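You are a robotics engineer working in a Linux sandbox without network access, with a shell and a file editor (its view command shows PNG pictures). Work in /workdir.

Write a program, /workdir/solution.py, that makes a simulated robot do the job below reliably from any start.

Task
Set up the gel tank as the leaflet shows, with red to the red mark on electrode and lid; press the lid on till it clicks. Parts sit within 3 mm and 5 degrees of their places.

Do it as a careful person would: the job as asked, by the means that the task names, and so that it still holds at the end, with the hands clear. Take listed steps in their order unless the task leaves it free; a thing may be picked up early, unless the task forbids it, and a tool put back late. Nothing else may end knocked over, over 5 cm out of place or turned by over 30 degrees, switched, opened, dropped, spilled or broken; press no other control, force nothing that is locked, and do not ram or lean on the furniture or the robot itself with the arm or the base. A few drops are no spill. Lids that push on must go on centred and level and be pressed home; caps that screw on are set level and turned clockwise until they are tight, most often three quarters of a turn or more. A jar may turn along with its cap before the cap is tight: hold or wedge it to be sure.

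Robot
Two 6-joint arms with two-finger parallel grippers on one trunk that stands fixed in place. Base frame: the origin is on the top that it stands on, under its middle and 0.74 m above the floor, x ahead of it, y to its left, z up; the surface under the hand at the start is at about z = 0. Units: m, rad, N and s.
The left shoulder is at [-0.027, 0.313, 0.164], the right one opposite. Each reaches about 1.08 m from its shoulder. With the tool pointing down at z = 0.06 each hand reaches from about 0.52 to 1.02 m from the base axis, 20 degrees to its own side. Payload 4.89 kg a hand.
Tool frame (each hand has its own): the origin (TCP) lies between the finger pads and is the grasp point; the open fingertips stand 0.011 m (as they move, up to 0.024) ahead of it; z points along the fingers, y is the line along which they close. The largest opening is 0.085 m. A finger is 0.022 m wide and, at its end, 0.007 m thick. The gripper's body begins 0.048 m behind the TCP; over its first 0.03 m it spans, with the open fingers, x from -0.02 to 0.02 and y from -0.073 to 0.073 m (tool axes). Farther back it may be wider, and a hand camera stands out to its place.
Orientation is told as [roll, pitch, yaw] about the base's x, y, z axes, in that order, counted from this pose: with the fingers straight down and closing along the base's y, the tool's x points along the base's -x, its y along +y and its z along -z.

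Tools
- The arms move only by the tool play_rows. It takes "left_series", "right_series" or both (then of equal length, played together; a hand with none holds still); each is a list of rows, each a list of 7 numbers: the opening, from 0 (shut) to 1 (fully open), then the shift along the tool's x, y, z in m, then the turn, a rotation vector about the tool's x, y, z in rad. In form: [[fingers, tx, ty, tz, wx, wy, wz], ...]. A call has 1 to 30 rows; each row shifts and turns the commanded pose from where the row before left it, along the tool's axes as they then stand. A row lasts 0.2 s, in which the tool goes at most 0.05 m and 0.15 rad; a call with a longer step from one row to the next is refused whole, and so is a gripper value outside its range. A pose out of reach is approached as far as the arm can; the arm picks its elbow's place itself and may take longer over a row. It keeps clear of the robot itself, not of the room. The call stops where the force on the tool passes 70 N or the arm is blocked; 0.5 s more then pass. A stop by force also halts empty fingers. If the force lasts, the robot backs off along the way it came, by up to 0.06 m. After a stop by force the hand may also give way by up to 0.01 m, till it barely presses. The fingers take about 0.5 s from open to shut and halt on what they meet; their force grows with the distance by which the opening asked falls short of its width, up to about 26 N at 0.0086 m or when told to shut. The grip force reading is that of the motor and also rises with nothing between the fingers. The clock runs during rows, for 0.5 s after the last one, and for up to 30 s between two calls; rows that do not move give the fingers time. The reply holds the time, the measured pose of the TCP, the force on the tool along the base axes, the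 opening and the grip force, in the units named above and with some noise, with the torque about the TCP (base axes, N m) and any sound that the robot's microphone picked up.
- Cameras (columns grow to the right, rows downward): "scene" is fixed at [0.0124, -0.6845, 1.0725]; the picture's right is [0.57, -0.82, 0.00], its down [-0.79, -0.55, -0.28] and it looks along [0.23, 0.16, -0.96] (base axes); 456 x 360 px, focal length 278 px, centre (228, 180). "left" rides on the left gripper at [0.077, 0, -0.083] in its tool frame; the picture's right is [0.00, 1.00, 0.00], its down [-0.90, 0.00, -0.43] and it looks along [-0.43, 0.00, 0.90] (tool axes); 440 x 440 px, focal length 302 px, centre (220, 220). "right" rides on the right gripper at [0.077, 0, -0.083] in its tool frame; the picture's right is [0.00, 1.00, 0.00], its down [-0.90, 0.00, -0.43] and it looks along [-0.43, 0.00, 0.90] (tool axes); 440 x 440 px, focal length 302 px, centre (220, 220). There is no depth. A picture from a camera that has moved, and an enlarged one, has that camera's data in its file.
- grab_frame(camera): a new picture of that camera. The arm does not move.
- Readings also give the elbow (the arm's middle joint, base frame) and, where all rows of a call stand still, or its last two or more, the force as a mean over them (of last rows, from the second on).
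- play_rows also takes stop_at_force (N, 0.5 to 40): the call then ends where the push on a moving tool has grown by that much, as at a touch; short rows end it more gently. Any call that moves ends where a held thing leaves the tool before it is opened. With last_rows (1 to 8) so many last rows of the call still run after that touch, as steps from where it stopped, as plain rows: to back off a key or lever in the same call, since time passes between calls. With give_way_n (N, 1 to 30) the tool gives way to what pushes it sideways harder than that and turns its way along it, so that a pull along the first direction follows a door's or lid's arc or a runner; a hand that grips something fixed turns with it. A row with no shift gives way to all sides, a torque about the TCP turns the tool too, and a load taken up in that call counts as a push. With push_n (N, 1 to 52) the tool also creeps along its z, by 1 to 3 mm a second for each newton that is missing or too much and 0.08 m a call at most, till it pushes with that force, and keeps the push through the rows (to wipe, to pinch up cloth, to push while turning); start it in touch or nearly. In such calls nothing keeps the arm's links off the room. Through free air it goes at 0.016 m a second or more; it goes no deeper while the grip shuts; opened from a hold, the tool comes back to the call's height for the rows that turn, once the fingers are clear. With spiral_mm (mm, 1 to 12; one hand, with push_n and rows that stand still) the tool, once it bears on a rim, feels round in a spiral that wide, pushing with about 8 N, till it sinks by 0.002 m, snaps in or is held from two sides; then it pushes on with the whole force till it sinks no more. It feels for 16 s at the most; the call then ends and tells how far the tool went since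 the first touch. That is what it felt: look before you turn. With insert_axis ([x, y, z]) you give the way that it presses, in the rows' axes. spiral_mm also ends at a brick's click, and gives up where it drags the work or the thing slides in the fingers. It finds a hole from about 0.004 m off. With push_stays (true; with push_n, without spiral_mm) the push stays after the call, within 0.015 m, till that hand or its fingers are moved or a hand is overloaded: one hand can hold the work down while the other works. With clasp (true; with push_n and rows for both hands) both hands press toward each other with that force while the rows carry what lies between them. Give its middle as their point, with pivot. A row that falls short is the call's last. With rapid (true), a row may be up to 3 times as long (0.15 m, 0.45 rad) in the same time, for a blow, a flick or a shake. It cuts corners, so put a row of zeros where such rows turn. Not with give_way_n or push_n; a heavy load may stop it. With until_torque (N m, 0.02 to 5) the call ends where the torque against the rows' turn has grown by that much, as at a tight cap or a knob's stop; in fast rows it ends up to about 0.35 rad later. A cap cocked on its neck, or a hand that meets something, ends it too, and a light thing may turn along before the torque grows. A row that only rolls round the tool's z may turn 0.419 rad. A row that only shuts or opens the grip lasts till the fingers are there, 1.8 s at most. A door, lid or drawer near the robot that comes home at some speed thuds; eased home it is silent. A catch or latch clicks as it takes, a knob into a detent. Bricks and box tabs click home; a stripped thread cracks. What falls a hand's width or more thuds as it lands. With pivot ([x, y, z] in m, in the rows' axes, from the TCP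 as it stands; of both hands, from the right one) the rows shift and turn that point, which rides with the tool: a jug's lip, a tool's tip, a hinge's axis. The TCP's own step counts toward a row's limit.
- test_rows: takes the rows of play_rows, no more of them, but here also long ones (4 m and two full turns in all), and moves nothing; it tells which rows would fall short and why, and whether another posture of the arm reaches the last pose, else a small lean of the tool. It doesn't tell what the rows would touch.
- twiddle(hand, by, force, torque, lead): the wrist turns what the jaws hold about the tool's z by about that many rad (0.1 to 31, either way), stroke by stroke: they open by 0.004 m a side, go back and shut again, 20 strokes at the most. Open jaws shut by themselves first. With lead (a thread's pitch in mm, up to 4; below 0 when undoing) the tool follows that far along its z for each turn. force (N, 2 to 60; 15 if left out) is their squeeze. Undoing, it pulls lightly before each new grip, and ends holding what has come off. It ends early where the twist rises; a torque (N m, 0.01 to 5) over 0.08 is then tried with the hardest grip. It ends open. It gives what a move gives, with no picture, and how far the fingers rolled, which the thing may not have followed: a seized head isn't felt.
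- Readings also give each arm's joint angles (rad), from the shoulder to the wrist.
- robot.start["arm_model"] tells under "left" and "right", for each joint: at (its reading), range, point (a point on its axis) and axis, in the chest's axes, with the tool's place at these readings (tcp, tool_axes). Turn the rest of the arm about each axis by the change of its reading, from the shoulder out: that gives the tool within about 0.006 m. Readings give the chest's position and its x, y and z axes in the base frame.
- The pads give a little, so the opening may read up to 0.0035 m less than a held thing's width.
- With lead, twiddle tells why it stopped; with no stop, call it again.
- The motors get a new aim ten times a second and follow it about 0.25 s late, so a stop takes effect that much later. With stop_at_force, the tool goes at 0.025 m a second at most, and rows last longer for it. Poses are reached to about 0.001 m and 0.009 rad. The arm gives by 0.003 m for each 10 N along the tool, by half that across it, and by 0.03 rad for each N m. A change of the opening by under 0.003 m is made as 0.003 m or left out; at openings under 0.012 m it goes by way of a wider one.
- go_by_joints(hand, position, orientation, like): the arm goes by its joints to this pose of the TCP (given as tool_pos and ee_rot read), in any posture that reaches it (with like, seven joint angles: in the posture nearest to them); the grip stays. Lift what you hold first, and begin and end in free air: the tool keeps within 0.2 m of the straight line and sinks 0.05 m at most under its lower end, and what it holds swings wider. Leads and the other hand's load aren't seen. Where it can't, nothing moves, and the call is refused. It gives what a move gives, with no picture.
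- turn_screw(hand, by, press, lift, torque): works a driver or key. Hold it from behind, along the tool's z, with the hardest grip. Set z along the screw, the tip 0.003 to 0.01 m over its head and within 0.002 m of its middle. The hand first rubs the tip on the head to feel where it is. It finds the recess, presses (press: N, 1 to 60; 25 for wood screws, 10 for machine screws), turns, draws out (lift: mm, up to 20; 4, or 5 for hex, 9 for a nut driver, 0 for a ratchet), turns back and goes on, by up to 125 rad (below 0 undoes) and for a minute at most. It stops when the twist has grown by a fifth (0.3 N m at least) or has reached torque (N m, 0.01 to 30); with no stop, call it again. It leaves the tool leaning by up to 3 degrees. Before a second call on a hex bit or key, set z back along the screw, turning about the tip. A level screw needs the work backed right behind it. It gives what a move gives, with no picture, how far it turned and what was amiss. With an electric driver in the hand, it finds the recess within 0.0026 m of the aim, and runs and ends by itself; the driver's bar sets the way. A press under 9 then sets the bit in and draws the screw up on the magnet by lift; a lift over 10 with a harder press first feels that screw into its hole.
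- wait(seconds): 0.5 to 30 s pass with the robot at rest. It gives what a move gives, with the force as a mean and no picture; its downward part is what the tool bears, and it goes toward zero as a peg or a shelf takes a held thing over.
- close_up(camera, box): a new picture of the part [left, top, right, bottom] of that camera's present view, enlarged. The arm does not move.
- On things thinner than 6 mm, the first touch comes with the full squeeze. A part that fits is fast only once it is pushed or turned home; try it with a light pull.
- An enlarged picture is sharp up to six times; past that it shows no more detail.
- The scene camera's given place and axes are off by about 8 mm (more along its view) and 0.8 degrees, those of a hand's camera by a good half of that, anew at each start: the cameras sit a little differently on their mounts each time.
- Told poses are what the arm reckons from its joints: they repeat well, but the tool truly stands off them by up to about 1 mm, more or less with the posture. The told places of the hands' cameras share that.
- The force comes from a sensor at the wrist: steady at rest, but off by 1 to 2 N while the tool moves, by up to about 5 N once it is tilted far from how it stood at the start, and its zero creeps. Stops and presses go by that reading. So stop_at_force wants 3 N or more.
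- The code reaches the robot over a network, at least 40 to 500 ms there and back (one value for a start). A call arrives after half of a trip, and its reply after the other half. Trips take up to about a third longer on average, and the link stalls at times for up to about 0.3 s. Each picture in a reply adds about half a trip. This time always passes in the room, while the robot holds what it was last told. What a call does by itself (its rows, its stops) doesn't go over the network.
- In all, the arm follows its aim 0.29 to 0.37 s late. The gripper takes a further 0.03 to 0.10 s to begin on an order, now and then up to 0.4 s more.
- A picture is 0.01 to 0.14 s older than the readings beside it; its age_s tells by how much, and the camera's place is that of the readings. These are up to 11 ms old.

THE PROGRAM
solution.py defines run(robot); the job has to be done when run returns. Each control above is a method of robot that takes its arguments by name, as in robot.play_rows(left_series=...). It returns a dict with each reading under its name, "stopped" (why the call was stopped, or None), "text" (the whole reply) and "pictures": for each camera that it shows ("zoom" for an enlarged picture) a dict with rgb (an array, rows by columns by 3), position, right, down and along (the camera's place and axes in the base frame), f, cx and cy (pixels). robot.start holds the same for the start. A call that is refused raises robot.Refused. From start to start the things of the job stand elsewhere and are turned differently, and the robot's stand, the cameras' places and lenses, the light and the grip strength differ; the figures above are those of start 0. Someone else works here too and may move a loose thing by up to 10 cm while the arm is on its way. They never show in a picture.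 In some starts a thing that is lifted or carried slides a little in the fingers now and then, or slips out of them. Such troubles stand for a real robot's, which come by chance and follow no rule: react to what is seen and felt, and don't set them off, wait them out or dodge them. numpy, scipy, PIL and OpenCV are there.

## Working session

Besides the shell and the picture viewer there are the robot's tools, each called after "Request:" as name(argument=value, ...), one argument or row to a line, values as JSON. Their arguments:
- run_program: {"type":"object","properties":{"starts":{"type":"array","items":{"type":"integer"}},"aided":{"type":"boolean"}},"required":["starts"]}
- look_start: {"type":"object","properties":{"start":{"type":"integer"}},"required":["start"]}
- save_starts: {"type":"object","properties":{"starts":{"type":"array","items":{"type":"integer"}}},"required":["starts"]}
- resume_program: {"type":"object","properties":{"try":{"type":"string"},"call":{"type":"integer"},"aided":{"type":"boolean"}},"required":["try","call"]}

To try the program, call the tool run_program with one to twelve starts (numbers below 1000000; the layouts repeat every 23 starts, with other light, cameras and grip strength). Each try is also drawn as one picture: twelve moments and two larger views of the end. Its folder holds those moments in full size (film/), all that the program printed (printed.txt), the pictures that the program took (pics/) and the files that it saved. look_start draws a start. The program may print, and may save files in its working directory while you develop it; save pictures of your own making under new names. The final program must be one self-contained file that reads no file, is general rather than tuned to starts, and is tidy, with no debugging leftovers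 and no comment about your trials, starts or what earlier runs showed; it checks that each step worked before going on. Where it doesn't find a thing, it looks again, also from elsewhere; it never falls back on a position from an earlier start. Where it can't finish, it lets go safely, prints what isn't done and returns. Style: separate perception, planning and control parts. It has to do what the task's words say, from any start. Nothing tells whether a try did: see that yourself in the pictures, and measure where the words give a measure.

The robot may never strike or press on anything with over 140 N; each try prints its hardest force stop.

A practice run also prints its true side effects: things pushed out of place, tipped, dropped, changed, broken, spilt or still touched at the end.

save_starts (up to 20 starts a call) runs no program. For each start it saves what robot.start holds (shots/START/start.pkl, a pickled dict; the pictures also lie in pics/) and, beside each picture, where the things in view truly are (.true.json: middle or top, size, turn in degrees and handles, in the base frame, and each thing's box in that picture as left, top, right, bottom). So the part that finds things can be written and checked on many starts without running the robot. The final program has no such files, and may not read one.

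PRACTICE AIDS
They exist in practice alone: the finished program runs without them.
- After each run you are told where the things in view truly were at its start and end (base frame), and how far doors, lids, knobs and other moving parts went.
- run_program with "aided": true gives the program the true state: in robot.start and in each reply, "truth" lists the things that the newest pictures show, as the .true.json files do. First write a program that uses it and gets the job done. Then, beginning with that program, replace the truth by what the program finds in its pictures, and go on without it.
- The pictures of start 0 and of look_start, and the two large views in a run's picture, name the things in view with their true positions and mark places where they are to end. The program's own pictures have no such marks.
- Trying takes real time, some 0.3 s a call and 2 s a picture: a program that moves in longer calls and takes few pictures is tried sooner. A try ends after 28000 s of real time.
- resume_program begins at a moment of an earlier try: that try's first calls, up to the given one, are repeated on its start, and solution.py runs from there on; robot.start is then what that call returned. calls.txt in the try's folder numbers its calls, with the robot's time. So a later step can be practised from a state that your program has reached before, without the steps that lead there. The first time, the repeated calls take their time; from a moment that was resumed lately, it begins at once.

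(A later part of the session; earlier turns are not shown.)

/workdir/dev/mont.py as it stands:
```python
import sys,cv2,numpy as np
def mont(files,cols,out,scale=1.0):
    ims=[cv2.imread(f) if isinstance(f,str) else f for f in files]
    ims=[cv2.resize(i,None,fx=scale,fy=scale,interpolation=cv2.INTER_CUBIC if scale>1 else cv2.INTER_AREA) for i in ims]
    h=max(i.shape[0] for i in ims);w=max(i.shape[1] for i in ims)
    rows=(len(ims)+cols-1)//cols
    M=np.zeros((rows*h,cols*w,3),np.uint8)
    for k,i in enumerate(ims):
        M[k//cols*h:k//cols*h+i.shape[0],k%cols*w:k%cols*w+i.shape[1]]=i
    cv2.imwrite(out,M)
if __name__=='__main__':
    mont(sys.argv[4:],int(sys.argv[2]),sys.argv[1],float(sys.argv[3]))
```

```bash
cd /workdir; cat > solution.py <<'E'
import numpy as np, cv2
def run(robot):
    s=robot.start
    tr=s['truth']
    print(type(tr), tr)
    things = tr['things'] if isinstance(tr,dict) and 'things' in tr else tr
    P=s['pictures']['scene']
    def proj(p):
        d=np.array(p)-P['position']; z=d@P['along']
        return P['cx']+P['f']*(d@P['right'])/z, P['cy']+P['f']*(d@P['down'])/z, P['f']/z
    seen=set()
    for t in things:
        n=t['name']
        if n in ('gel tank','gel carrier','red electrode plate','purple well comb','safety lid','gel tank leaflet') and n not in seen:
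            seen.add(n)
            u,v,k=proj(t['centre'])
            r={'gel tank':0.14,'gel carrier':0.08,'red electrode plate':0.13,'purple well comb':0.09,'safety lid':0.13,'gel tank leaflet':0.25}[n]*k
            box=[max(0,int(u-r)),max(0,int(v-r)),min(456,int(u+r)),min(360,int(v+r))]
            o=robot.close_up(camera='scene',box=box)
            z=o['pictures']['zoom']
            print(n,box,z['rgb'].shape,{k:v for k,v in z.items() if k!='rgb'})
            if n=='gel tank leaflet':
                w=box[2]-box[0];h=box[3]-box[1]
                for a in (0,1):
                    for b in (0,1):
                        robot.close_up(camera='scene',box=[box[0]+a*w//2,box[1]+b*h//2,box[0]+(a+1)*w//2,box[1]+(b+1)*h//2])
E
```

```text
(no output)
```

Request:
run_program(
  starts=[1],
  aided=true,
)

```text
start 1: the program ran to its end; ended at 6 s after 10 calls; force stops 0; side effects: none; picture: runs/004_start1/film.png
truly, at the start (base frame, m): gel tank middle [0.63, 0.283, 0.024], turned 133.0 degrees; gel carrier middle [0.503, 0.197, 0.018], turned 163.0 degrees; black electrode plate middle [0.238, 0.153, 0.038], turned 45.0 degrees; red electrode plate middle [0.268, 0.183, 0.038], turned 45.0 degrees; casting gate middle [0.298, 0.213, 0.025], turned 45.0 degrees; casting gate middle [0.327, 0.243, 0.025], turned 45.0 degrees; green well comb middle [0.786, 0.546, 0.028], turned 45.0 degrees; yellow well comb middle [0.727, 0.486, 0.028], turned 45.0 degrees; purple well comb middle [0.757, 0.516, 0.028], turned 45.0 degrees; safety lid middle [0.652, 0.699, 0.032], turned 1.0 degrees; gel tank leaflet middle [0.359, 0.51, 0.133], turned 41.0 degrees
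truly, at the end (base frame, m): gel tank middle [0.63, 0.283, 0.024], turned 133.0 degrees; gel carrier middle [0.503, 0.197, 0.018], turned 163.0 degrees; black electrode plate middle [0.238, 0.153, 0.038], turned 45.0 degrees; red electrode plate middle [0.268, 0.183, 0.038], turned 45.0 degrees; casting gate middle [0.298, 0.213, 0.025], turned 45.0 degrees; casting gate middle [0.327, 0.243, 0.025], turned 45.0 degrees; green well comb middle [0.786, 0.546, 0.028], turned 45.0 degrees; yellow well comb middle [0.727, 0.486, 0.028], turned 45.0 degrees; purple well comb middle [0.757, 0.516, 0.028], turned 45.0 degrees; safety lid middle [0.652, 0.699, 0.032], turned 1.0 degrees; gel tank leaflet middle [0.359, 0.51, 0.133], turned 41.0 degrees
0.025], 'size': [0.006, 0.056, 0.042], 'yaw': 45.0, 'tilt': 0, 'foot_top_z': [0.004, 0.046]}, {'name': 'green well comb', 'centre': [0.786, 0.546, 0.028], 'size': [0.005, 0.056, 0.044], 'yaw': 45.0, 'tilt': 0, 'foot_top_z': [0.006, 0.05]}, {'name': 'yellow well comb', 'centre': [0.727, 0.486, 0.028], 'size': [0.005, 0.056, 0.044], 'yaw': 45.0, 'tilt': 0, 'foot_top_z': [0.006, 0.05]}, {'name': 'purple well comb', 'centre': [0.757, 0.516, 0.028], 'size': [0.005, 0.056, 0.044], 'yaw': 45.0, 'tilt': 0, 'foot_top_z': [0.006, 0.05]}, {'name': 'safety lid', 'centre': [0.652, 0.699, 0.032], 'size': [0.222, 0.074, 0.064], 'yaw': 1.0, 'tilt': 0, 'foot_top_z': [0.0, 0.064]}, {'name': 'gel tank leaflet', 'centre': [0.359, 0.51, 0.133], 'size': [0.42, 0.193, 0.265], 'yaw': 41.0, 'tilt': 0, 'foot_top_z': [0.0, 0.265]}]
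gel tank [173, 175, 282, 284] (360, 456, 3) {'position': array([0.8914, 0.127 , 1.1715]), 'right': array([0.5119, 0.859 , 0.    ]), 'down': array([ 0.8018, -0.4779, -0.3588]), 'along': array([-0.3082,  0.1837, -0.9334]), 'f': 1516.7, 'cx': 229.7, 'cy': 16.5, 'age_s': 0.087}
gel carrier [144, 175, 205, 236] (360, 456, 3) {'position': array([0.8914, 0.127 , 1.1715]), 'right': array([0.5119, 0.859 , 0.    ]), 'down': array([ 0.8018, -0.4779, -0.3588]), 'along': array([-0.3082,  0.1837, -0.9334]), 'f': 2710.2, 'cx': 543.7, 'cy': 29.5, 'age_s': 0.072}
red electrode plate [81, 88, 176, 183] (360, 456, 3) {'position': array([0.8914, 0.127 , 1.1715]), 'right': array([0.5119, 0.859 , 0.    ]), 'down': array([ 0.8018, -0.4779, -0.3588]), 'along': array([-0.3082,  0.1837, -0.9334]), 'f': 1740.2, 'cx': 605.1, 'cy': 348.6, 'age_s': 0.077}
purple well comb [296, 190, 366, 260] (360, 456, 3) {'position': array([0.8914, 0.127 , 1.1715]), 'right': array([0.5119, 0.859 , 0.    ]), 'down': array([ 0.8018, -0.4779, -0.3588]), 'along': array([-0.3082,  0.1837, -0.9334]), 'f': 2361.7, 'cx': -301.7, 'cy': -51.4, 'age_s': 0.101}
safety lid [316, 111, 412, 207] (360, 456, 3) {'position': array([0.8914, 0.127 , 1.1715]), 'right': array([0.5119, 0.859 , 0.    ]), 'down': array([ 0.8018, -0.4779, -0.3588]), 'along': array([-0.3082,  0.1837, -0.9334]), 'f': 1722.1, 'cx': -282.0, 'cy': 258.8, 'age_s': 0.103}
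gel tank leaflet [154, 0, 344, 184] (360, 456, 3) {'position': array([0.8914, 0.127 , 1.1715]), 'right': array([0.5119, 0.859 , 0.    ]), 'down': array([ 0.8018, -0.4779, -0.3588]), 'along': array([-0.3082,  0.1837, -0.9334]), 'f': 898.5, 'cx': 186.9, 'cy': 352.2, 'age_s': 0.104}
```

```bash
cd /workdir; ls runs/004_start1 runs/004_start1/pics; cat runs/004_start1/calls.txt; python3 dev/mont.py dev/m.png 3 1.3 $(ls runs/004_start1/pics/*zoom*.png | head -6);python3 dev/mont.py dev/m2.png 2 2 $(ls runs/004_start1/pics/*zoom*.png | tail -4 | awk '{a[NR]=$0} END{print a[1],a[3],a[2],a[4]}')
```

```text
runs/004_start1:
calls.txt
film
film.png
pics
printed.txt
solution.py

runs/004_start1/pics:
000_left.json
000_left.png
000_right.json
000_right.png
000_scene.json
000_scene.png
001_zoom.json
001_zoom.png
002_zoom.json
002_zoom.png
003_zoom.json
003_zoom.png
004_zoom.json
004_zoom.png
005_zoom.json
005_zoom.png
006_zoom.json
006_zoom.png
007_zoom.json
007_zoom.png
008_zoom.json
008_zoom.png
009_zoom.json
009_zoom.png
010_zoom.json
010_zoom.png
1 0.2 s close_up
2 0.8 s close_up
3 1.5 s close_up
4 2.0 s close_up
5 2.6 s close_up
6 3.2 s close_up
7 3.8 s close_up
8 4.4 s close_up
9 5.0 s close_up
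10 5.5 s close_up
```

View /workdir/dev/m.png

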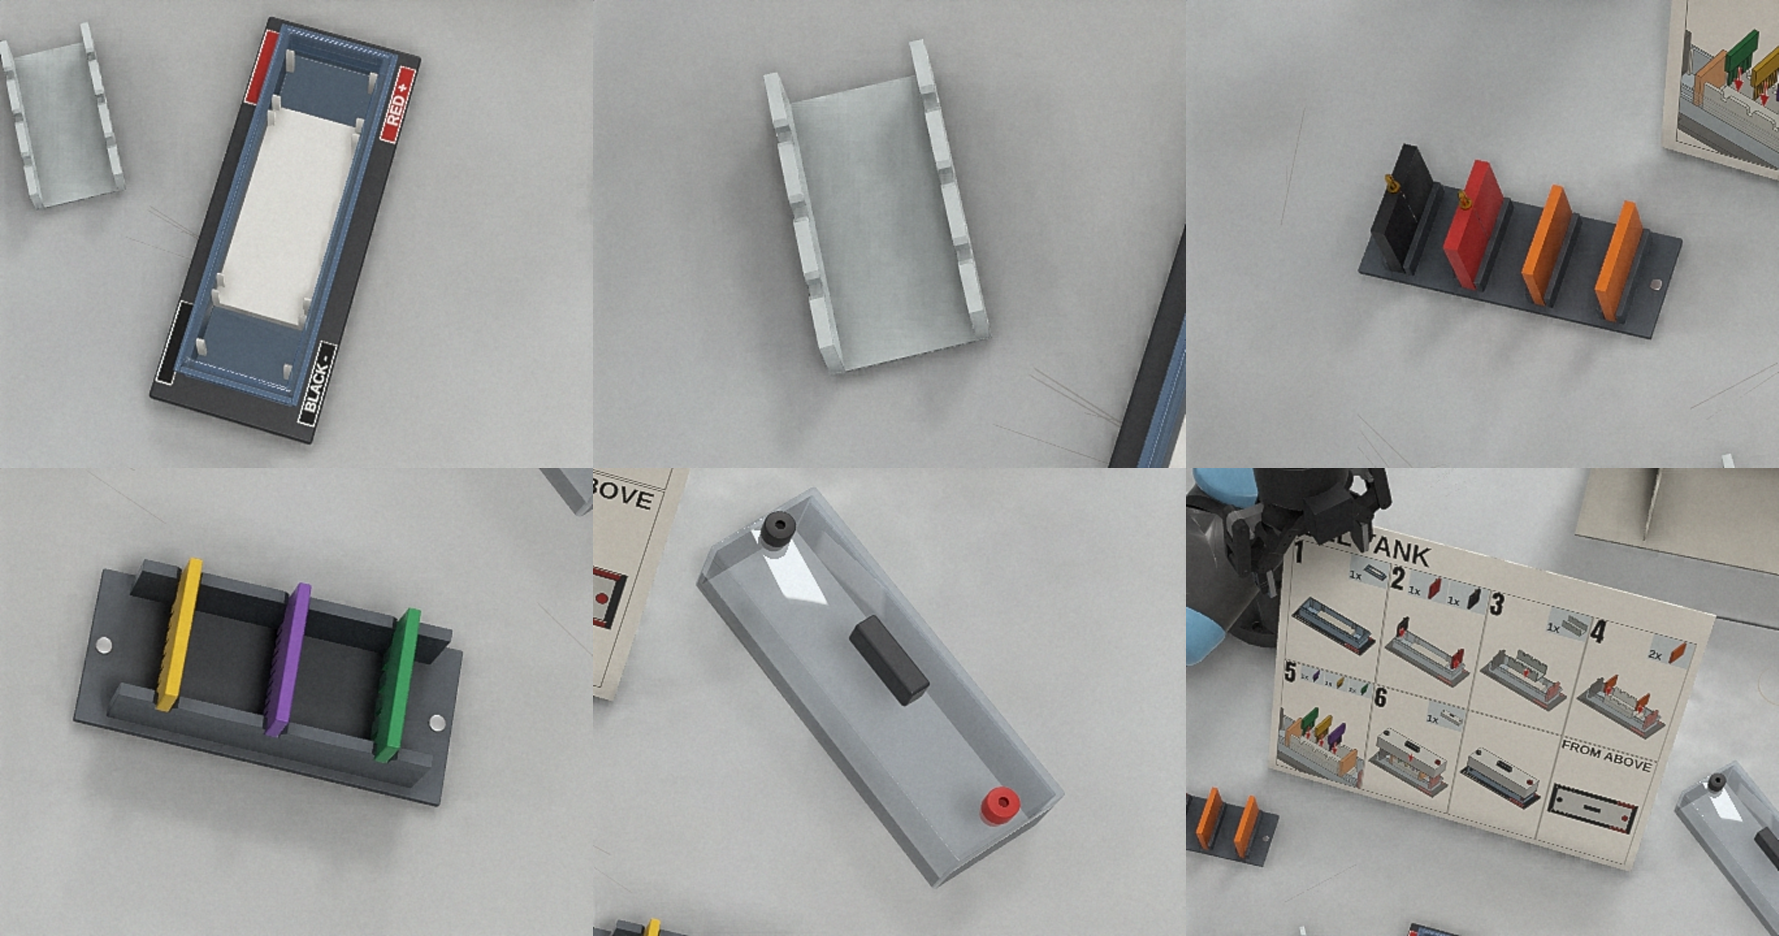

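View /workdir/dev/m2.png

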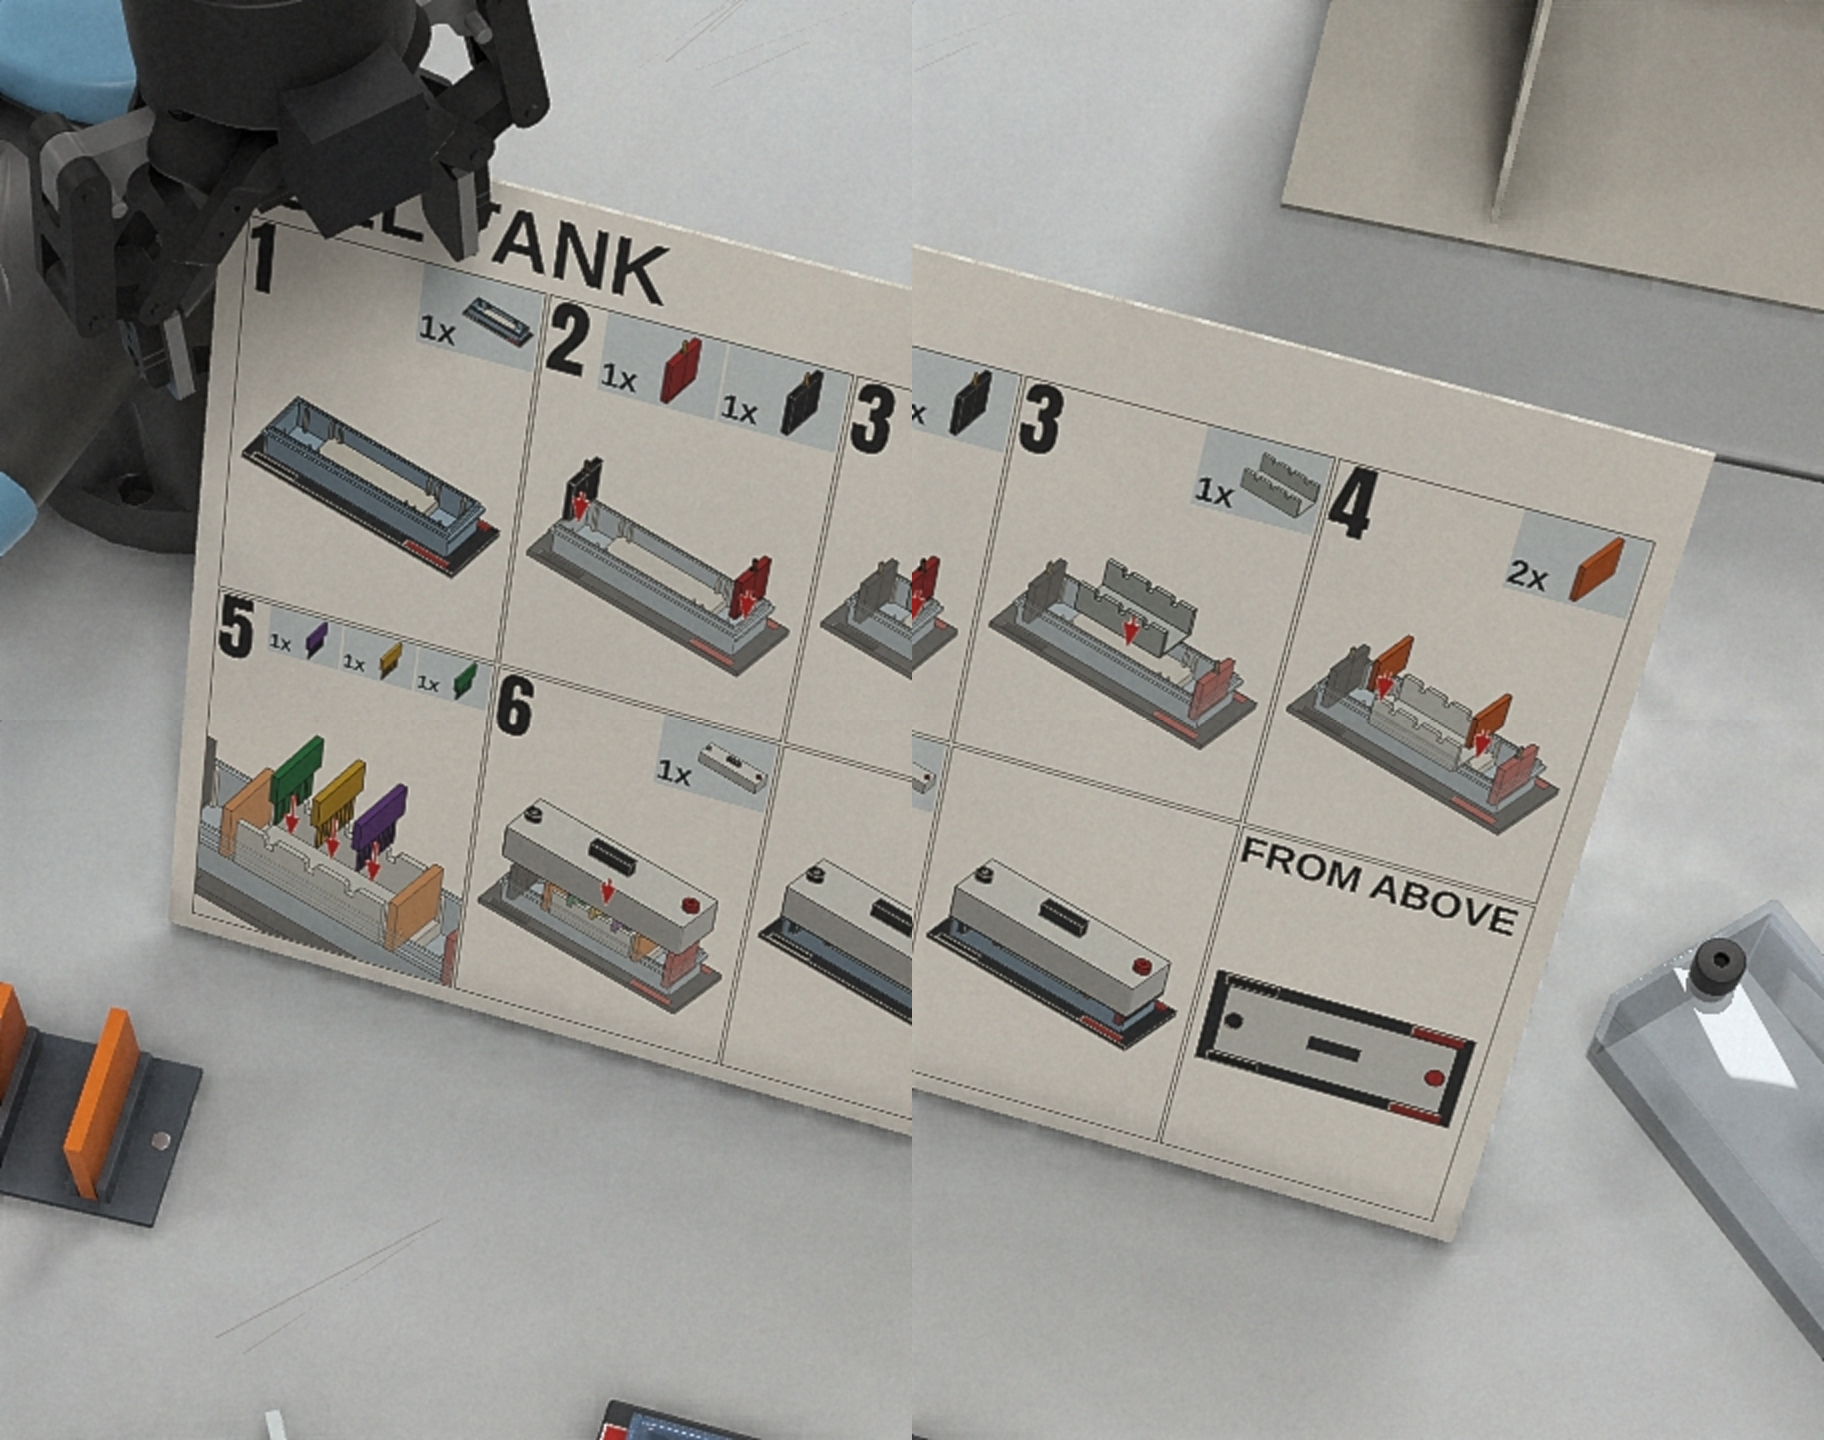

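```bash
cd /workdir; cat > dev/leaf.py <<'E'
import json,pickle,numpy as np,cv2
from mont import mont
ims=[]
for i in range(30):
    t=[t for t in json.load(open(f'shots/{i}/pics/000_scene.true.json'))['things'] if t['name']=='gel tank leaflet']
    s=pickle.load(open(f'shots/{i}/start.pkl','rb'));P=s['pictures']['scene']
    if not t:
        ims.append(np.zeros((200,300,3),np.uint8));continue
    t=t[0];a=np.radians(t['yaw']);ex=np.array([np.cos(a),np.sin(a),0]);ey=np.array([-np.sin(a),np.cos(a),0]);c=np.array(t['centre']);c[2]=0
    U,V=np.meshgrid(np.linspace(-.22,.22,300),np.linspace(1,0,200))
    W=c+U[...,None]*ex+(-0.0965+V[...,None]*0.17)*ey+V[...,None]*np.array([0,0,0.265])
    d=W-P['position'];z=d@P['along']
    u=P['cx']+P['f']*(d@P['right'])/z;v=P['cy']+P['f']*(d@P['down'])/z
    im=cv2.remap(P['rgb'][...,::-1].copy(),u.astype('f4'),v.astype('f4'),cv2.INTER_CUBIC)
    cv2.putText(im,str(i),(250,20),0,0.7,(0,0,255),2)
    ims.append(im)
mont(ims,6,'dev/m.png')
E
python3 dev/leaf.py
```

```text
(no output)
```

View /workdir/dev/m.png

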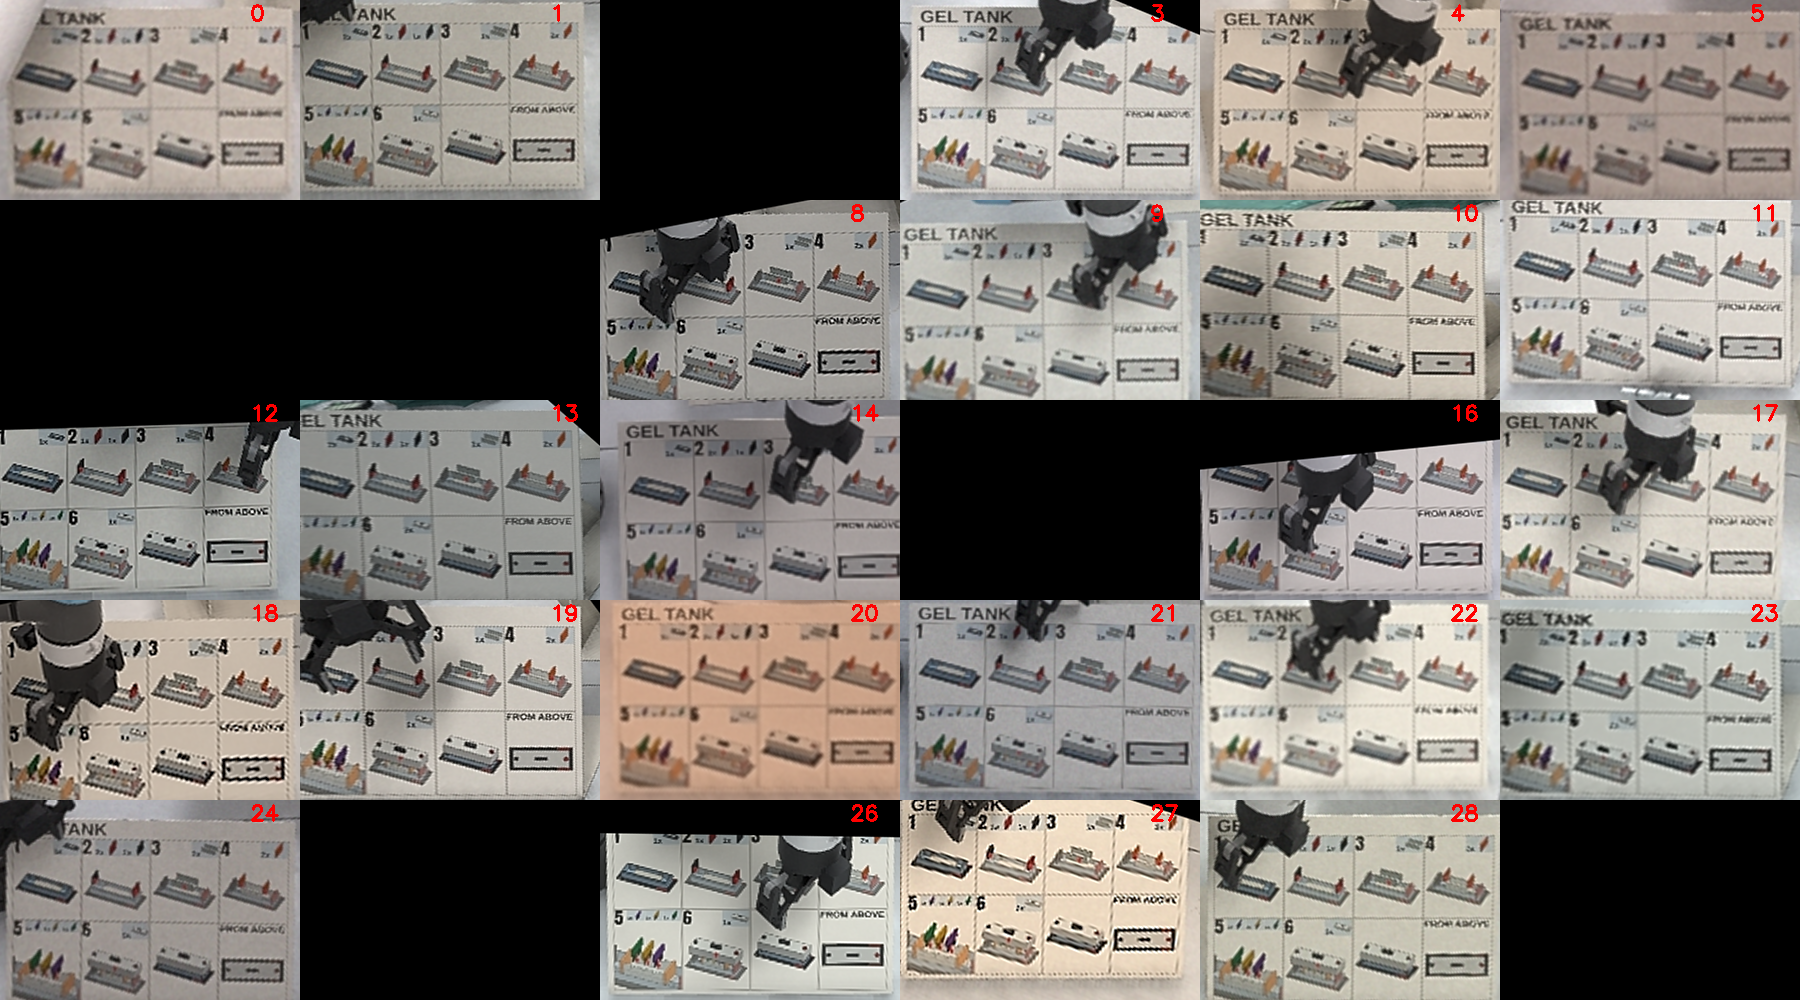

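```bash
cd /workdir; cat > dev/base0.py <<'E'
import numpy as np, cv2, pickle, time
from scipy.spatial.transform import Rotation as Rot
R0=np.diag([-1.,1,-1])
def Rz(a): return Rot.from_rotvec([0,0,a]).as_matrix()
def Ry(a): return Rot.from_rotvec([0,a,0]).as_matrix()
def Rx(a): return Rot.from_rotvec([a,0,0]).as_matrix()
def down(yaw,pitch=0,roll=0): return Rz(yaw)@Ry(pitch)@Rx(roll)@R0
class A:
    def __init__(s,robot,hand):
        s.r=robot;s.h=hand;s.last=robot.start;s.g=1.0;s.log=[]
    def pose(s):
        return np.array(s.last[s.h+'_tool_pos']),Rot.from_euler('xyz',s.last[s.h+'_ee_rot']).as_matrix()@R0
    def rows(s,p,R,step=0.04,ang=0.13,frm=None):
        p0,Ra=frm or s.pose();p=np.array(p,float)
        rv=Rot.from_matrix(Ra.T@R).as_rotvec()
        n=int(max(1,np.ceil(np.linalg.norm(p-p0)/step),np.ceil(np.linalg.norm(rv)/ang)))
        out=[]
        for i in range(n):
            Ri=Ra@Rot.from_rotvec(rv*i/n).as_matrix()
            out.append([s.g,*(Ri.T@(p-p0)/n).tolist(),*(rv/n).tolist()])
        return out
    def play(s,rows,**k):
        for i in range(0,len(rows),30):
            s.last=s.r.play_rows(**{s.h+'_series':rows[i:i+30]},**k)
            if s.last['stopped']: print('STOP',s.last['stopped']);break
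        return s.last
    def move(s,p,R,step=0.04,**k):
        o=s.play(s.rows(p,R,step),**k)
        q,Q=s.pose()
        print('move err mm',np.round((q-p)*1e3,1),'rot',np.round(Rot.from_matrix(Q@R.T).as_rotvec(),4),'t',o['clock'],'F',o[s.h+'_ft_force'])
        return o
    def grip(s,g):
        s.g=g;return s.play([[g,0,0,0,0,0,0]])
    def look(s,target,dist,yaw,elev):
        """camera looks at target; elev = angle from vertical of view direction"""
        R=down(yaw,np.radians(25.5)-elev)
        al=R@np.array([-0.431,0,0.902])
        p=np.array(target)-al*dist-R@np.array([0.077,0,-0.083])
        return p,R
    def snap(s,tag,box=None,cam=None):
        cam=cam or s.h
        o=s.r.close_up(camera=cam,box=box) if box else s.r.grab_frame(camera=cam)
        P=o['pictures']['zoom' if box else cam]
        s.log.append(dict(tag=tag,pic=P,pos=o.get(s.h+'_tool_pos'),rot=o.get(s.h+'_ee_rot'),truth=o.get('truth'),gap=o.get(s.h+'_finger_gap')))
        return P
    def save(s): pickle.dump(s.log,open('log.pkl','wb'))
def proj(P,p):
    d=np.array(p)-P['position']; z=d@P['along']
    return P['cx']+P['f']*(d@P['right'])/z, P['cy']+P['f']*(d@P['down'])/z
def thing(s,n): return [t for t in s['truth'] if t['name']==n][0]
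E
cat > dev/e1.py <<'E'
def run(robot):
    a=A(robot,'left')
    T=thing(robot.start,'gel tank');c=np.array(T['centre']);y=np.radians(T['yaw'])
    p,R=a.pose()
    o=a.move(p+[0,0,0.05],R)
    print(o['text']);print(o.keys(),o['pictures'].keys())
    o=a.move([c[0],c[1],0.38],R)
    ex=np.array([np.cos(y),np.sin(y),0])
    # straight down, long axis across the picture
    a.move(*a.look(c,0.25,y-np.pi/2,0.0))
    o=robot.grab_frame(camera='left');print(o['text'],o.keys())
    P=a.snap('top')
    for k in (-1,0,1):
        u,v=proj(P,c+ex*0.08*k)
        a.snap('topz',[int(u-65),int(v-65),int(u+65),int(v+65)])
    for k in (-1,1):
        a.move(*a.look(c+ex*0.08*k,0.2,y-np.pi/2,0.6))
        P=a.snap('obl')
        u,v=proj(P,c+ex*0.08*k)
        a.snap('oblz',[int(u-80),int(v-80),int(u+80),int(v+80)])
    a.move(*a.look(c,0.25,y-np.pi,0.6))
    P=a.snap('end')
    for k in (-1,0,1):
        u,v=proj(P,c+ex*0.08*k)
        a.snap('endz',[int(u-65),int(v-65),int(u+65),int(v+65)])
    o=robot.test_rows(left_series=[[1,0,0,-0.1,0,0,0],[1,-0.6,0,0,0,0,0]]);print(o)
    a.save()
E
cat dev/base0.py dev/e1.py > solution.py
```

```text
(no output)
```

Request:
run_program(
  starts=[1],
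  aided=true,
)

```text
start 1: the program ran to its end; ended at 23 s after 20 calls; force stops 0; side effects: none; picture: runs/005_start1/film.png
truly, at the start (base frame, m): gel tank middle [0.63, 0.283, 0.024], turned 133.0 degrees; gel carrier middle [0.503, 0.197, 0.018], turned 163.0 degrees; black electrode plate middle [0.238, 0.153, 0.038], turned 45.0 degrees; red electrode plate middle [0.268, 0.183, 0.038], turned 45.0 degrees; casting gate middle [0.298, 0.213, 0.025], turned 45.0 degrees; casting gate middle [0.327, 0.243, 0.025], turned 45.0 degrees; green well comb middle [0.786, 0.546, 0.028], turned 45.0 degrees; yellow well comb middle [0.727, 0.486, 0.028], turned 45.0 degrees; purple well comb middle [0.757, 0.516, 0.028], turned 45.0 degrees; safety lid middle [0.652, 0.699, 0.032], turned 1.0 degrees; gel tank leaflet middle [0.359, 0.51, 0.133], turned 41.0 degrees
truly, at the end (base frame, m): gel tank middle [0.63, 0.283, 0.024], turned 133.0 degrees; gel carrier middle [0.503, 0.197, 0.018], turned 163.0 degrees; black electrode plate middle [0.238, 0.153, 0.038], turned 45.0 degrees; red electrode plate middle [0.268, 0.183, 0.038], turned 45.0 degrees; casting gate middle [0.298, 0.213, 0.025], turned 45.0 degrees; casting gate middle [0.327, 0.243, 0.025], turned 45.0 degrees; green well comb middle [0.786, 0.546, 0.028], turned 45.0 degrees; yellow well comb middle [0.727, 0.486, 0.028], turned 45.0 degrees; purple well comb middle [0.757, 0.516, 0.028], turned 45.0 degrees; safety lid middle [0.652, 0.699, 0.032], turned 1.0 degrees; gel tank leaflet middle [0.359, 0.51, 0.133], turned 41.0 degrees
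 'truth', 'pictures']) dict_keys([])
move err mm [ 0.7 -0.1  0.5] rot [ 0.002  0.002 -0.   ] t 4.3 F [0.4, 0.1, 0.1]
move err mm [ 0.4 -0.5  0.2] rot [-0.0033  0.0009  0.0024] t 6.8 F [0.9, -1.4, 0.3]
taken dict_keys(['stopped', 'text', 'taken', 'truth', 'pictures'])
move err mm [-0.4  0.6  0.3] rot [ 0.0063 -0.0024 -0.    ] t 11.8 F [0.1, 1.2, 0.4]
move err mm [-0.2  0.2 -1.3] rot [-0.007   0.0002 -0.0023] t 15.0 F [0.6, 0.5, -0.1]
move err mm [ 0.8 -0.1  0.1] rot [0.0021 0.002  0.0013] t 19.9 F [0.1, -0.2, 0.1]
{'stopped': None, 'text': 'left hand would fall short: row 2 (row 2: joint 3 at its end (1 is at the shoulder); short by 0.211 m and 0.0 rad; no clear posture reaches the last pose from here)', 'left hand would fall short': 'row 2 (row 2: joint 3 at its end (1 is at the shoulder); short by 0.211 m and 0.0 rad; no clear posture reaches the last pose from here)', 'truth': [{'name': 'gel tank', 'centre': [0.63, 0.283, 0.024], 'size': [0.25, 0.1, 0.048], 'yaw': 133.0, 'tilt': 0, 'foot_top_z': [0.0, 0.048]}, {'name': 'gel carrier', 'centre': [0.503, 0.197, 0.018], 'size': [0.1, 0.056, 0.036], 'yaw': 163.0, 'tilt': 0, 'foot_top_z': [0.0, 0.036]}, {'name': 'black electrode plate', 'centre': [0.238, 0.153, 0.038], 'size': [0.008, 0.056, 0.067], 'yaw': 45.0, 'tilt': 0, 'foot_top_z': [0.004, 0.071]}, {'name': 'red electrode plate', 'centre': [0.268, 0.183, 0.038], 'size': [0.008, 0.056, 0.067], 'yaw': 45.0, 'tilt': 0, 'foot_top_z': [0.004, 0.071]}, {'name': 'casting gate', 'centre': [0.298, 0.213, 0.025], 'size': [0.006, 0.056, 0.042], 'yaw': 45.0, 'tilt': 0, 'foot_top_z': [0.004, 0.046]}, {'name': 'casting gate', 'centre': [0.327, 0.243, 0.025], 'size': [0.006, 0.056, 0.042], 'yaw': 45.0, 'tilt': 0, 'foot_top_z': [0.004, 0.046]}, {'name': 'green well comb', 'centre': [0.786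, 0.546, 0.028], 'size': [0.005, 0.056, 0.044], 'yaw': 45.0, 'tilt': 0, 'foot_top_z': [0.006, 0.05]}, {'name': 'yellow well comb', 'centre': [0.727, 0.486, 0.028], 'size': [0.005, 0.056, 0.044], 'yaw': 45.0, 'tilt': 0, 'foot_top_z': [0.006, 0.05]}, {'name': 'purple well comb', 'centre': [0.757, 0.516, 0.028], 'size': [0.005, 0.056, 0.044], 'yaw': 45.0, 'tilt': 0, 'foot_top_z': [0.006, 0.05]}, {'name': 'safety lid', 'centre': [0.652, 0.699, 0.032], 'size': [0.222, 0.074, 0.064], 'yaw': 1.0, 'tilt': 0, 'foot_top_z': [0.0, 0.064]}, {'name': 'gel tank leaflet', 'centre': [0.359, 0.51, 0.133], 'size': [0.42, 0.193, 0.265], 'yaw': 41.0, 'tilt': 0, 'foot_top_z': [0.0, 0.265]}], 'pictures': {}}
```

```bash
cd /workdir; head -c 1500 runs/005_start1/printed.txt; ls runs/005_start1 runs/005_start1/pics | tr '\n' ' '; cat > dev/showlog.py <<'E'
import pickle,sys,cv2
from mont import mont
L=pickle.load(open(sys.argv[1],'rb'))
idx=eval(sys.argv[2]) if len(sys.argv)>2 else range(len(L))
ims=[]
for i in idx:
    im=L[i]['pic']['rgb'][...,::-1].copy();cv2.putText(im,f"{i} {L[i]['tag']}",(3,14),0,0.45,(0,0,255),1);ims.append(im)
mont(ims,int(sys.argv[3]) if len(sys.argv)>3 else 4,'dev/m.png',float(sys.argv[4]) if len(sys.argv)>4 else 1)
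E
python3 dev/showlog.py runs/005_start1/log.pkl
```

```text
move err mm [ 0.  -0.4 -0.5] rot [0. 0. 0.] t 1.3 F [0.8, 0.1, -0.1]
clock: 1.3
left_tool_pos: [0.2783, 0.3838, 0.3754]
left_ee_rot: [0.0, 0.0, 0.0]
left_ft_force: [0.8, 0.1, -0.1]
left_moment: [-0.01, 0.11, -0.03]
left_finger_gap: 0.0853
left_gripper_force: 0.1
left_joint angles: [-0.487, -0.749, 0.0, 1.948, 1.201, 1.571, -0.487]
left_elbow: [-0.1918, 0.279, 0.4749]
right_tool_pos: [0.6536, -0.2817, 0.272]
right_ee_rot: [0.0, 0.0, 0.0]
right_ft_force: [0.0, 0.1, 0.0]
right_moment: [-0.01, 0.0, 0.0]
right_finger_gap: 0.0853
right_gripper_force: 0.0
right_joint angles: [0.007, 0.255, 0.0, 1.473, 1.728, 1.571, 0.007]
right_elbow: [0.1668, -0.412, 0.5751]
left joints allow a turn about the tool's z of: [2.443, -3.491]
chest position: [0.0002, -0.0, 0.164]
chest axes: [[1.0, 0.0, 0.0], [0.0, 1.0, 0.0], [0.0, 0.0, 1.0]]
dict_keys(['stopped', 'text', 'clock', 'left_tool_pos', 'left_ee_rot', 'left_ft_force', 'left_moment', 'left_finger_gap', 'left_gripper_force', 'left_joint angles', 'left_elbow', 'right_tool_pos', 'right_ee_rot', 'right_ft_force', 'right_moment', 'right_finger_gap', 'right_gripper_force', 'right_joint angles', 'right_elbow', "left joints allow a turn about the tool's z of", 'chest position', 'chest axes', 'truth', 'pictures']) dict_keys([])
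move err mm [ 0.7 -0.1  0.5] rot [ 0.002  0.002 -0.   ] t 4.3 F [0.4, 0.1, 0.1]
move err mm [ 0.4 -0.5  0.2] rot [-0.0033  0.0009  0.0024] t 6.8 F [0.9, -1.4, 0.3]
taken dict_keys(['stopped', 'text', 'taken', 'truth', 'pictures'runs/005_start1: calls.txt film film.png log.pkl pics printed.txt solution.py  runs/005_start1/pics: 000_left.json 000_left.png 000_right.json 000_right.png 000_scene.json 000_scene.png 005_left.json 005_left.png 006_left.json 006_left.png 007_zoom.json 007_zoom.png 008_zoom.json 008_zoom.png 009_zoom.json 009_zoom.png 011_left.json 011_left.png 013_zoom.json 013_zoom.png 015_left.json 015_left.png 016_zoom.json 016_zoom.png 019_left.json 019_left.png 020_zoom.json 020_zoom.png 021_zoom.json 021_zoom.png 022_zoom.json 022_zoom.png 
```

View /workdir/dev/m.png

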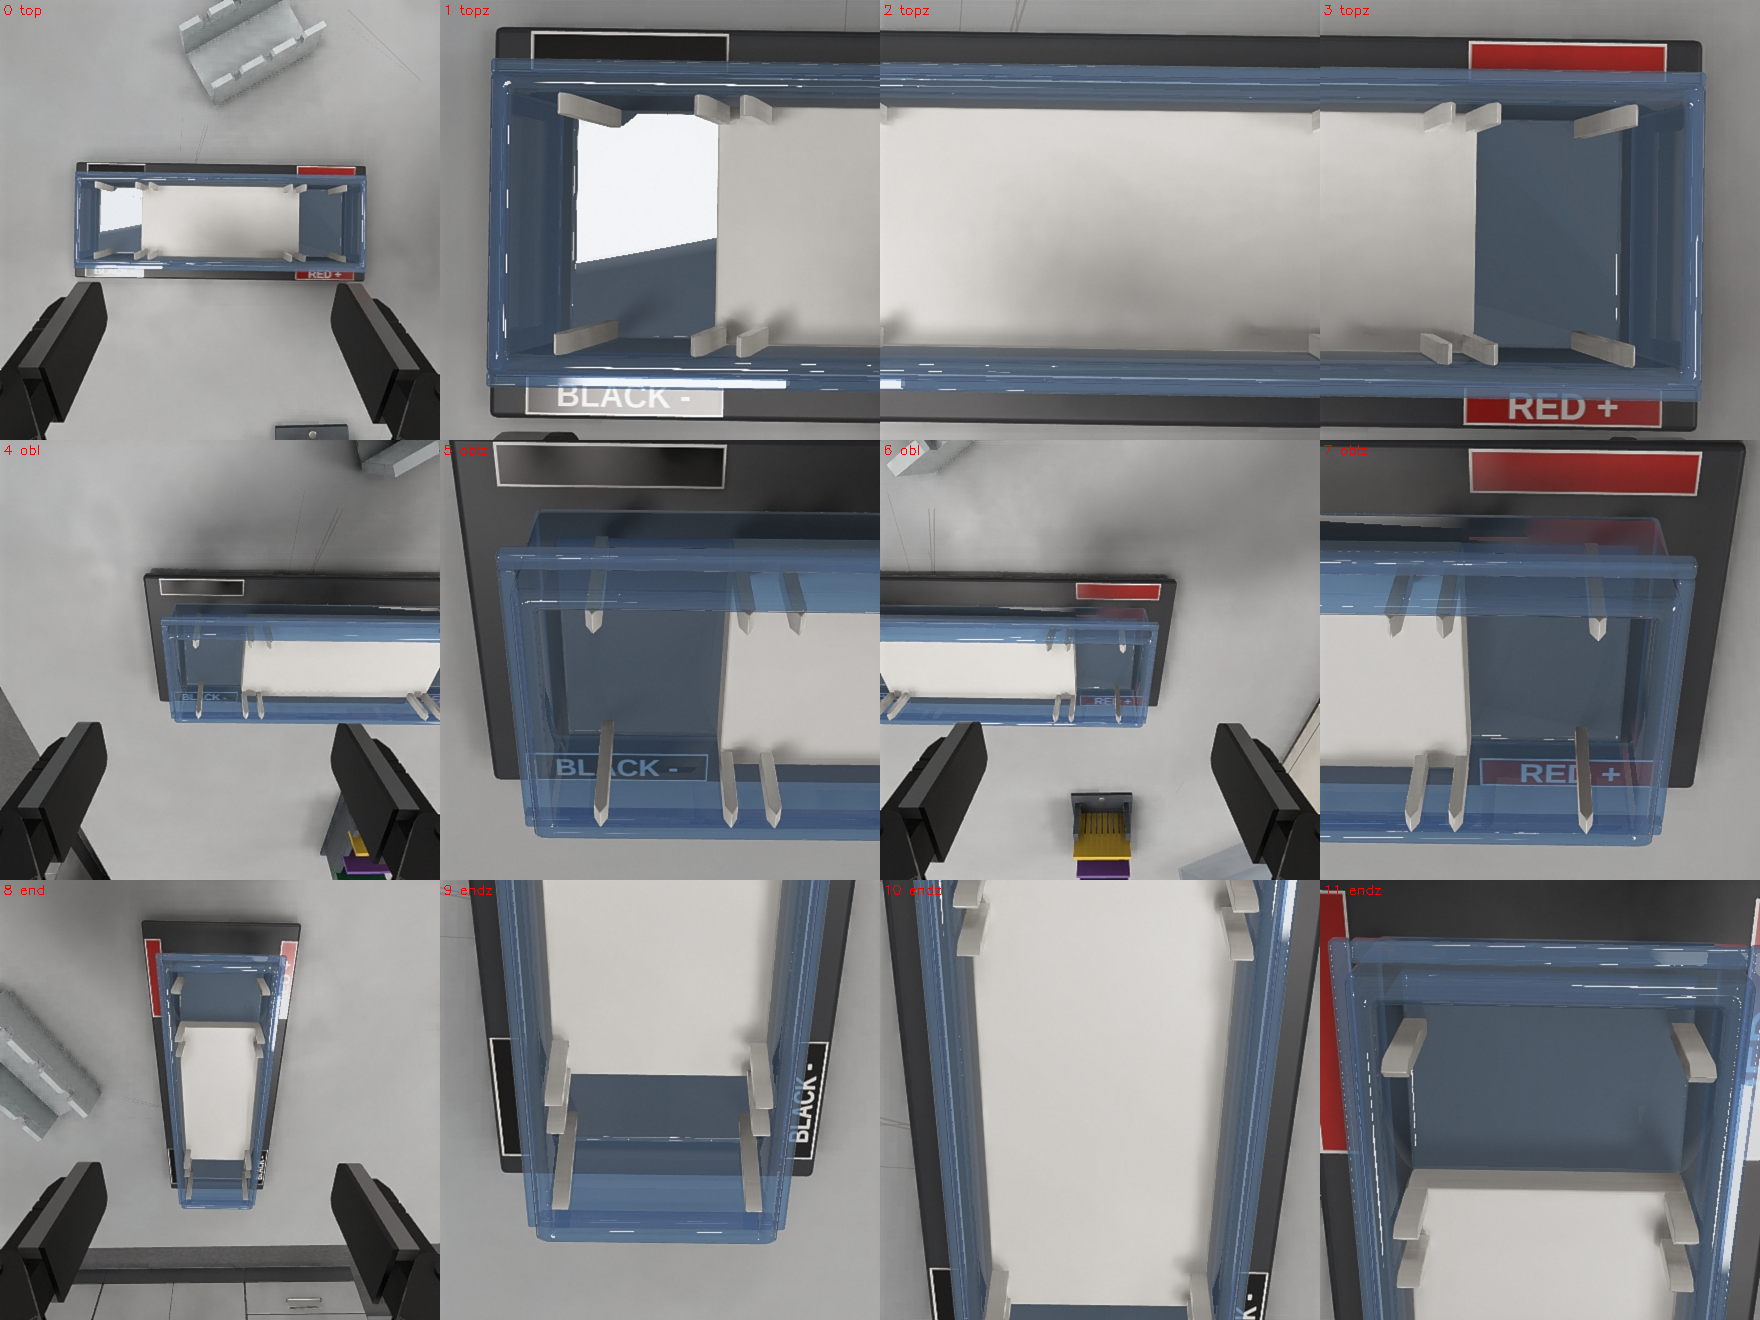

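```bash
cd /workdir; cat > dev/e2.py <<'E'
def run(robot):
    a=A(robot,'left')
    p,R=a.pose()
    a.move(p+[0,0,0.08],R)
    a.move([0.5,0.25,0.38],R)
    def views(name,c,vs,r):
        for (yaw,el,dist) in vs:
            p,R=a.look(c,dist,np.radians(yaw),np.radians(el))
            q,Q=a.pose()
            a.move([(p[0]+q[0])/2,(p[1]+q[1])/2,max(p[2],q[2],0.2)],(Q@Rot.from_rotvec(Rot.from_matrix(Q.T@R).as_rotvec()/2).as_matrix()))
            a.move(p,R)
            P=a.snap(name)
            u,v=proj(P,c);k=int(r/dist*302)
            a.snap(name+'z',[max(0,int(u-k)),max(0,int(v-k)),min(440,int(u+k)),min(440,int(v+k))])
    T=lambda n:np.array(thing(robot.start,n)['centre'])
    views('tank',T('gel tank'),[(43,10,0.27),(-47,10,0.27),(-137,10,0.27)],0.135)
    views('car',T('gel carrier'),[(-107,0,0.22),(-107,50,0.22),(-17,45,0.22),(73,25,0.22)],0.065)
    c=(T('red electrode plate')+T('black electrode plate'))/2
    views('el',c,[(-45,0,0.24),(-45,50,0.24),(-135,45,0.24)],0.06)
    views('gate',c+np.array([1,1,0])*0.084*0.7071-[0,0,0.012],[(-135,45,0.24),(-45,50,0.24),(-45,0,0.24)],0.06)
    a.move([0.6,0.35,0.3],down(0))
    views('comb',T('purple well comb'),[(45,45,0.22),(45,0,0.22),(-45,0,0.22),(-45,50,0.22)],0.07)
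    a.move([0.7,0.5,0.3],down(0))
    views('lid',T('safety lid'),[(90,0,0.28),(90,55,0.28)],0.125)
    a.save()
E
cat dev/base0.py dev/e2.py > solution.py
```

```text
(no output)
```

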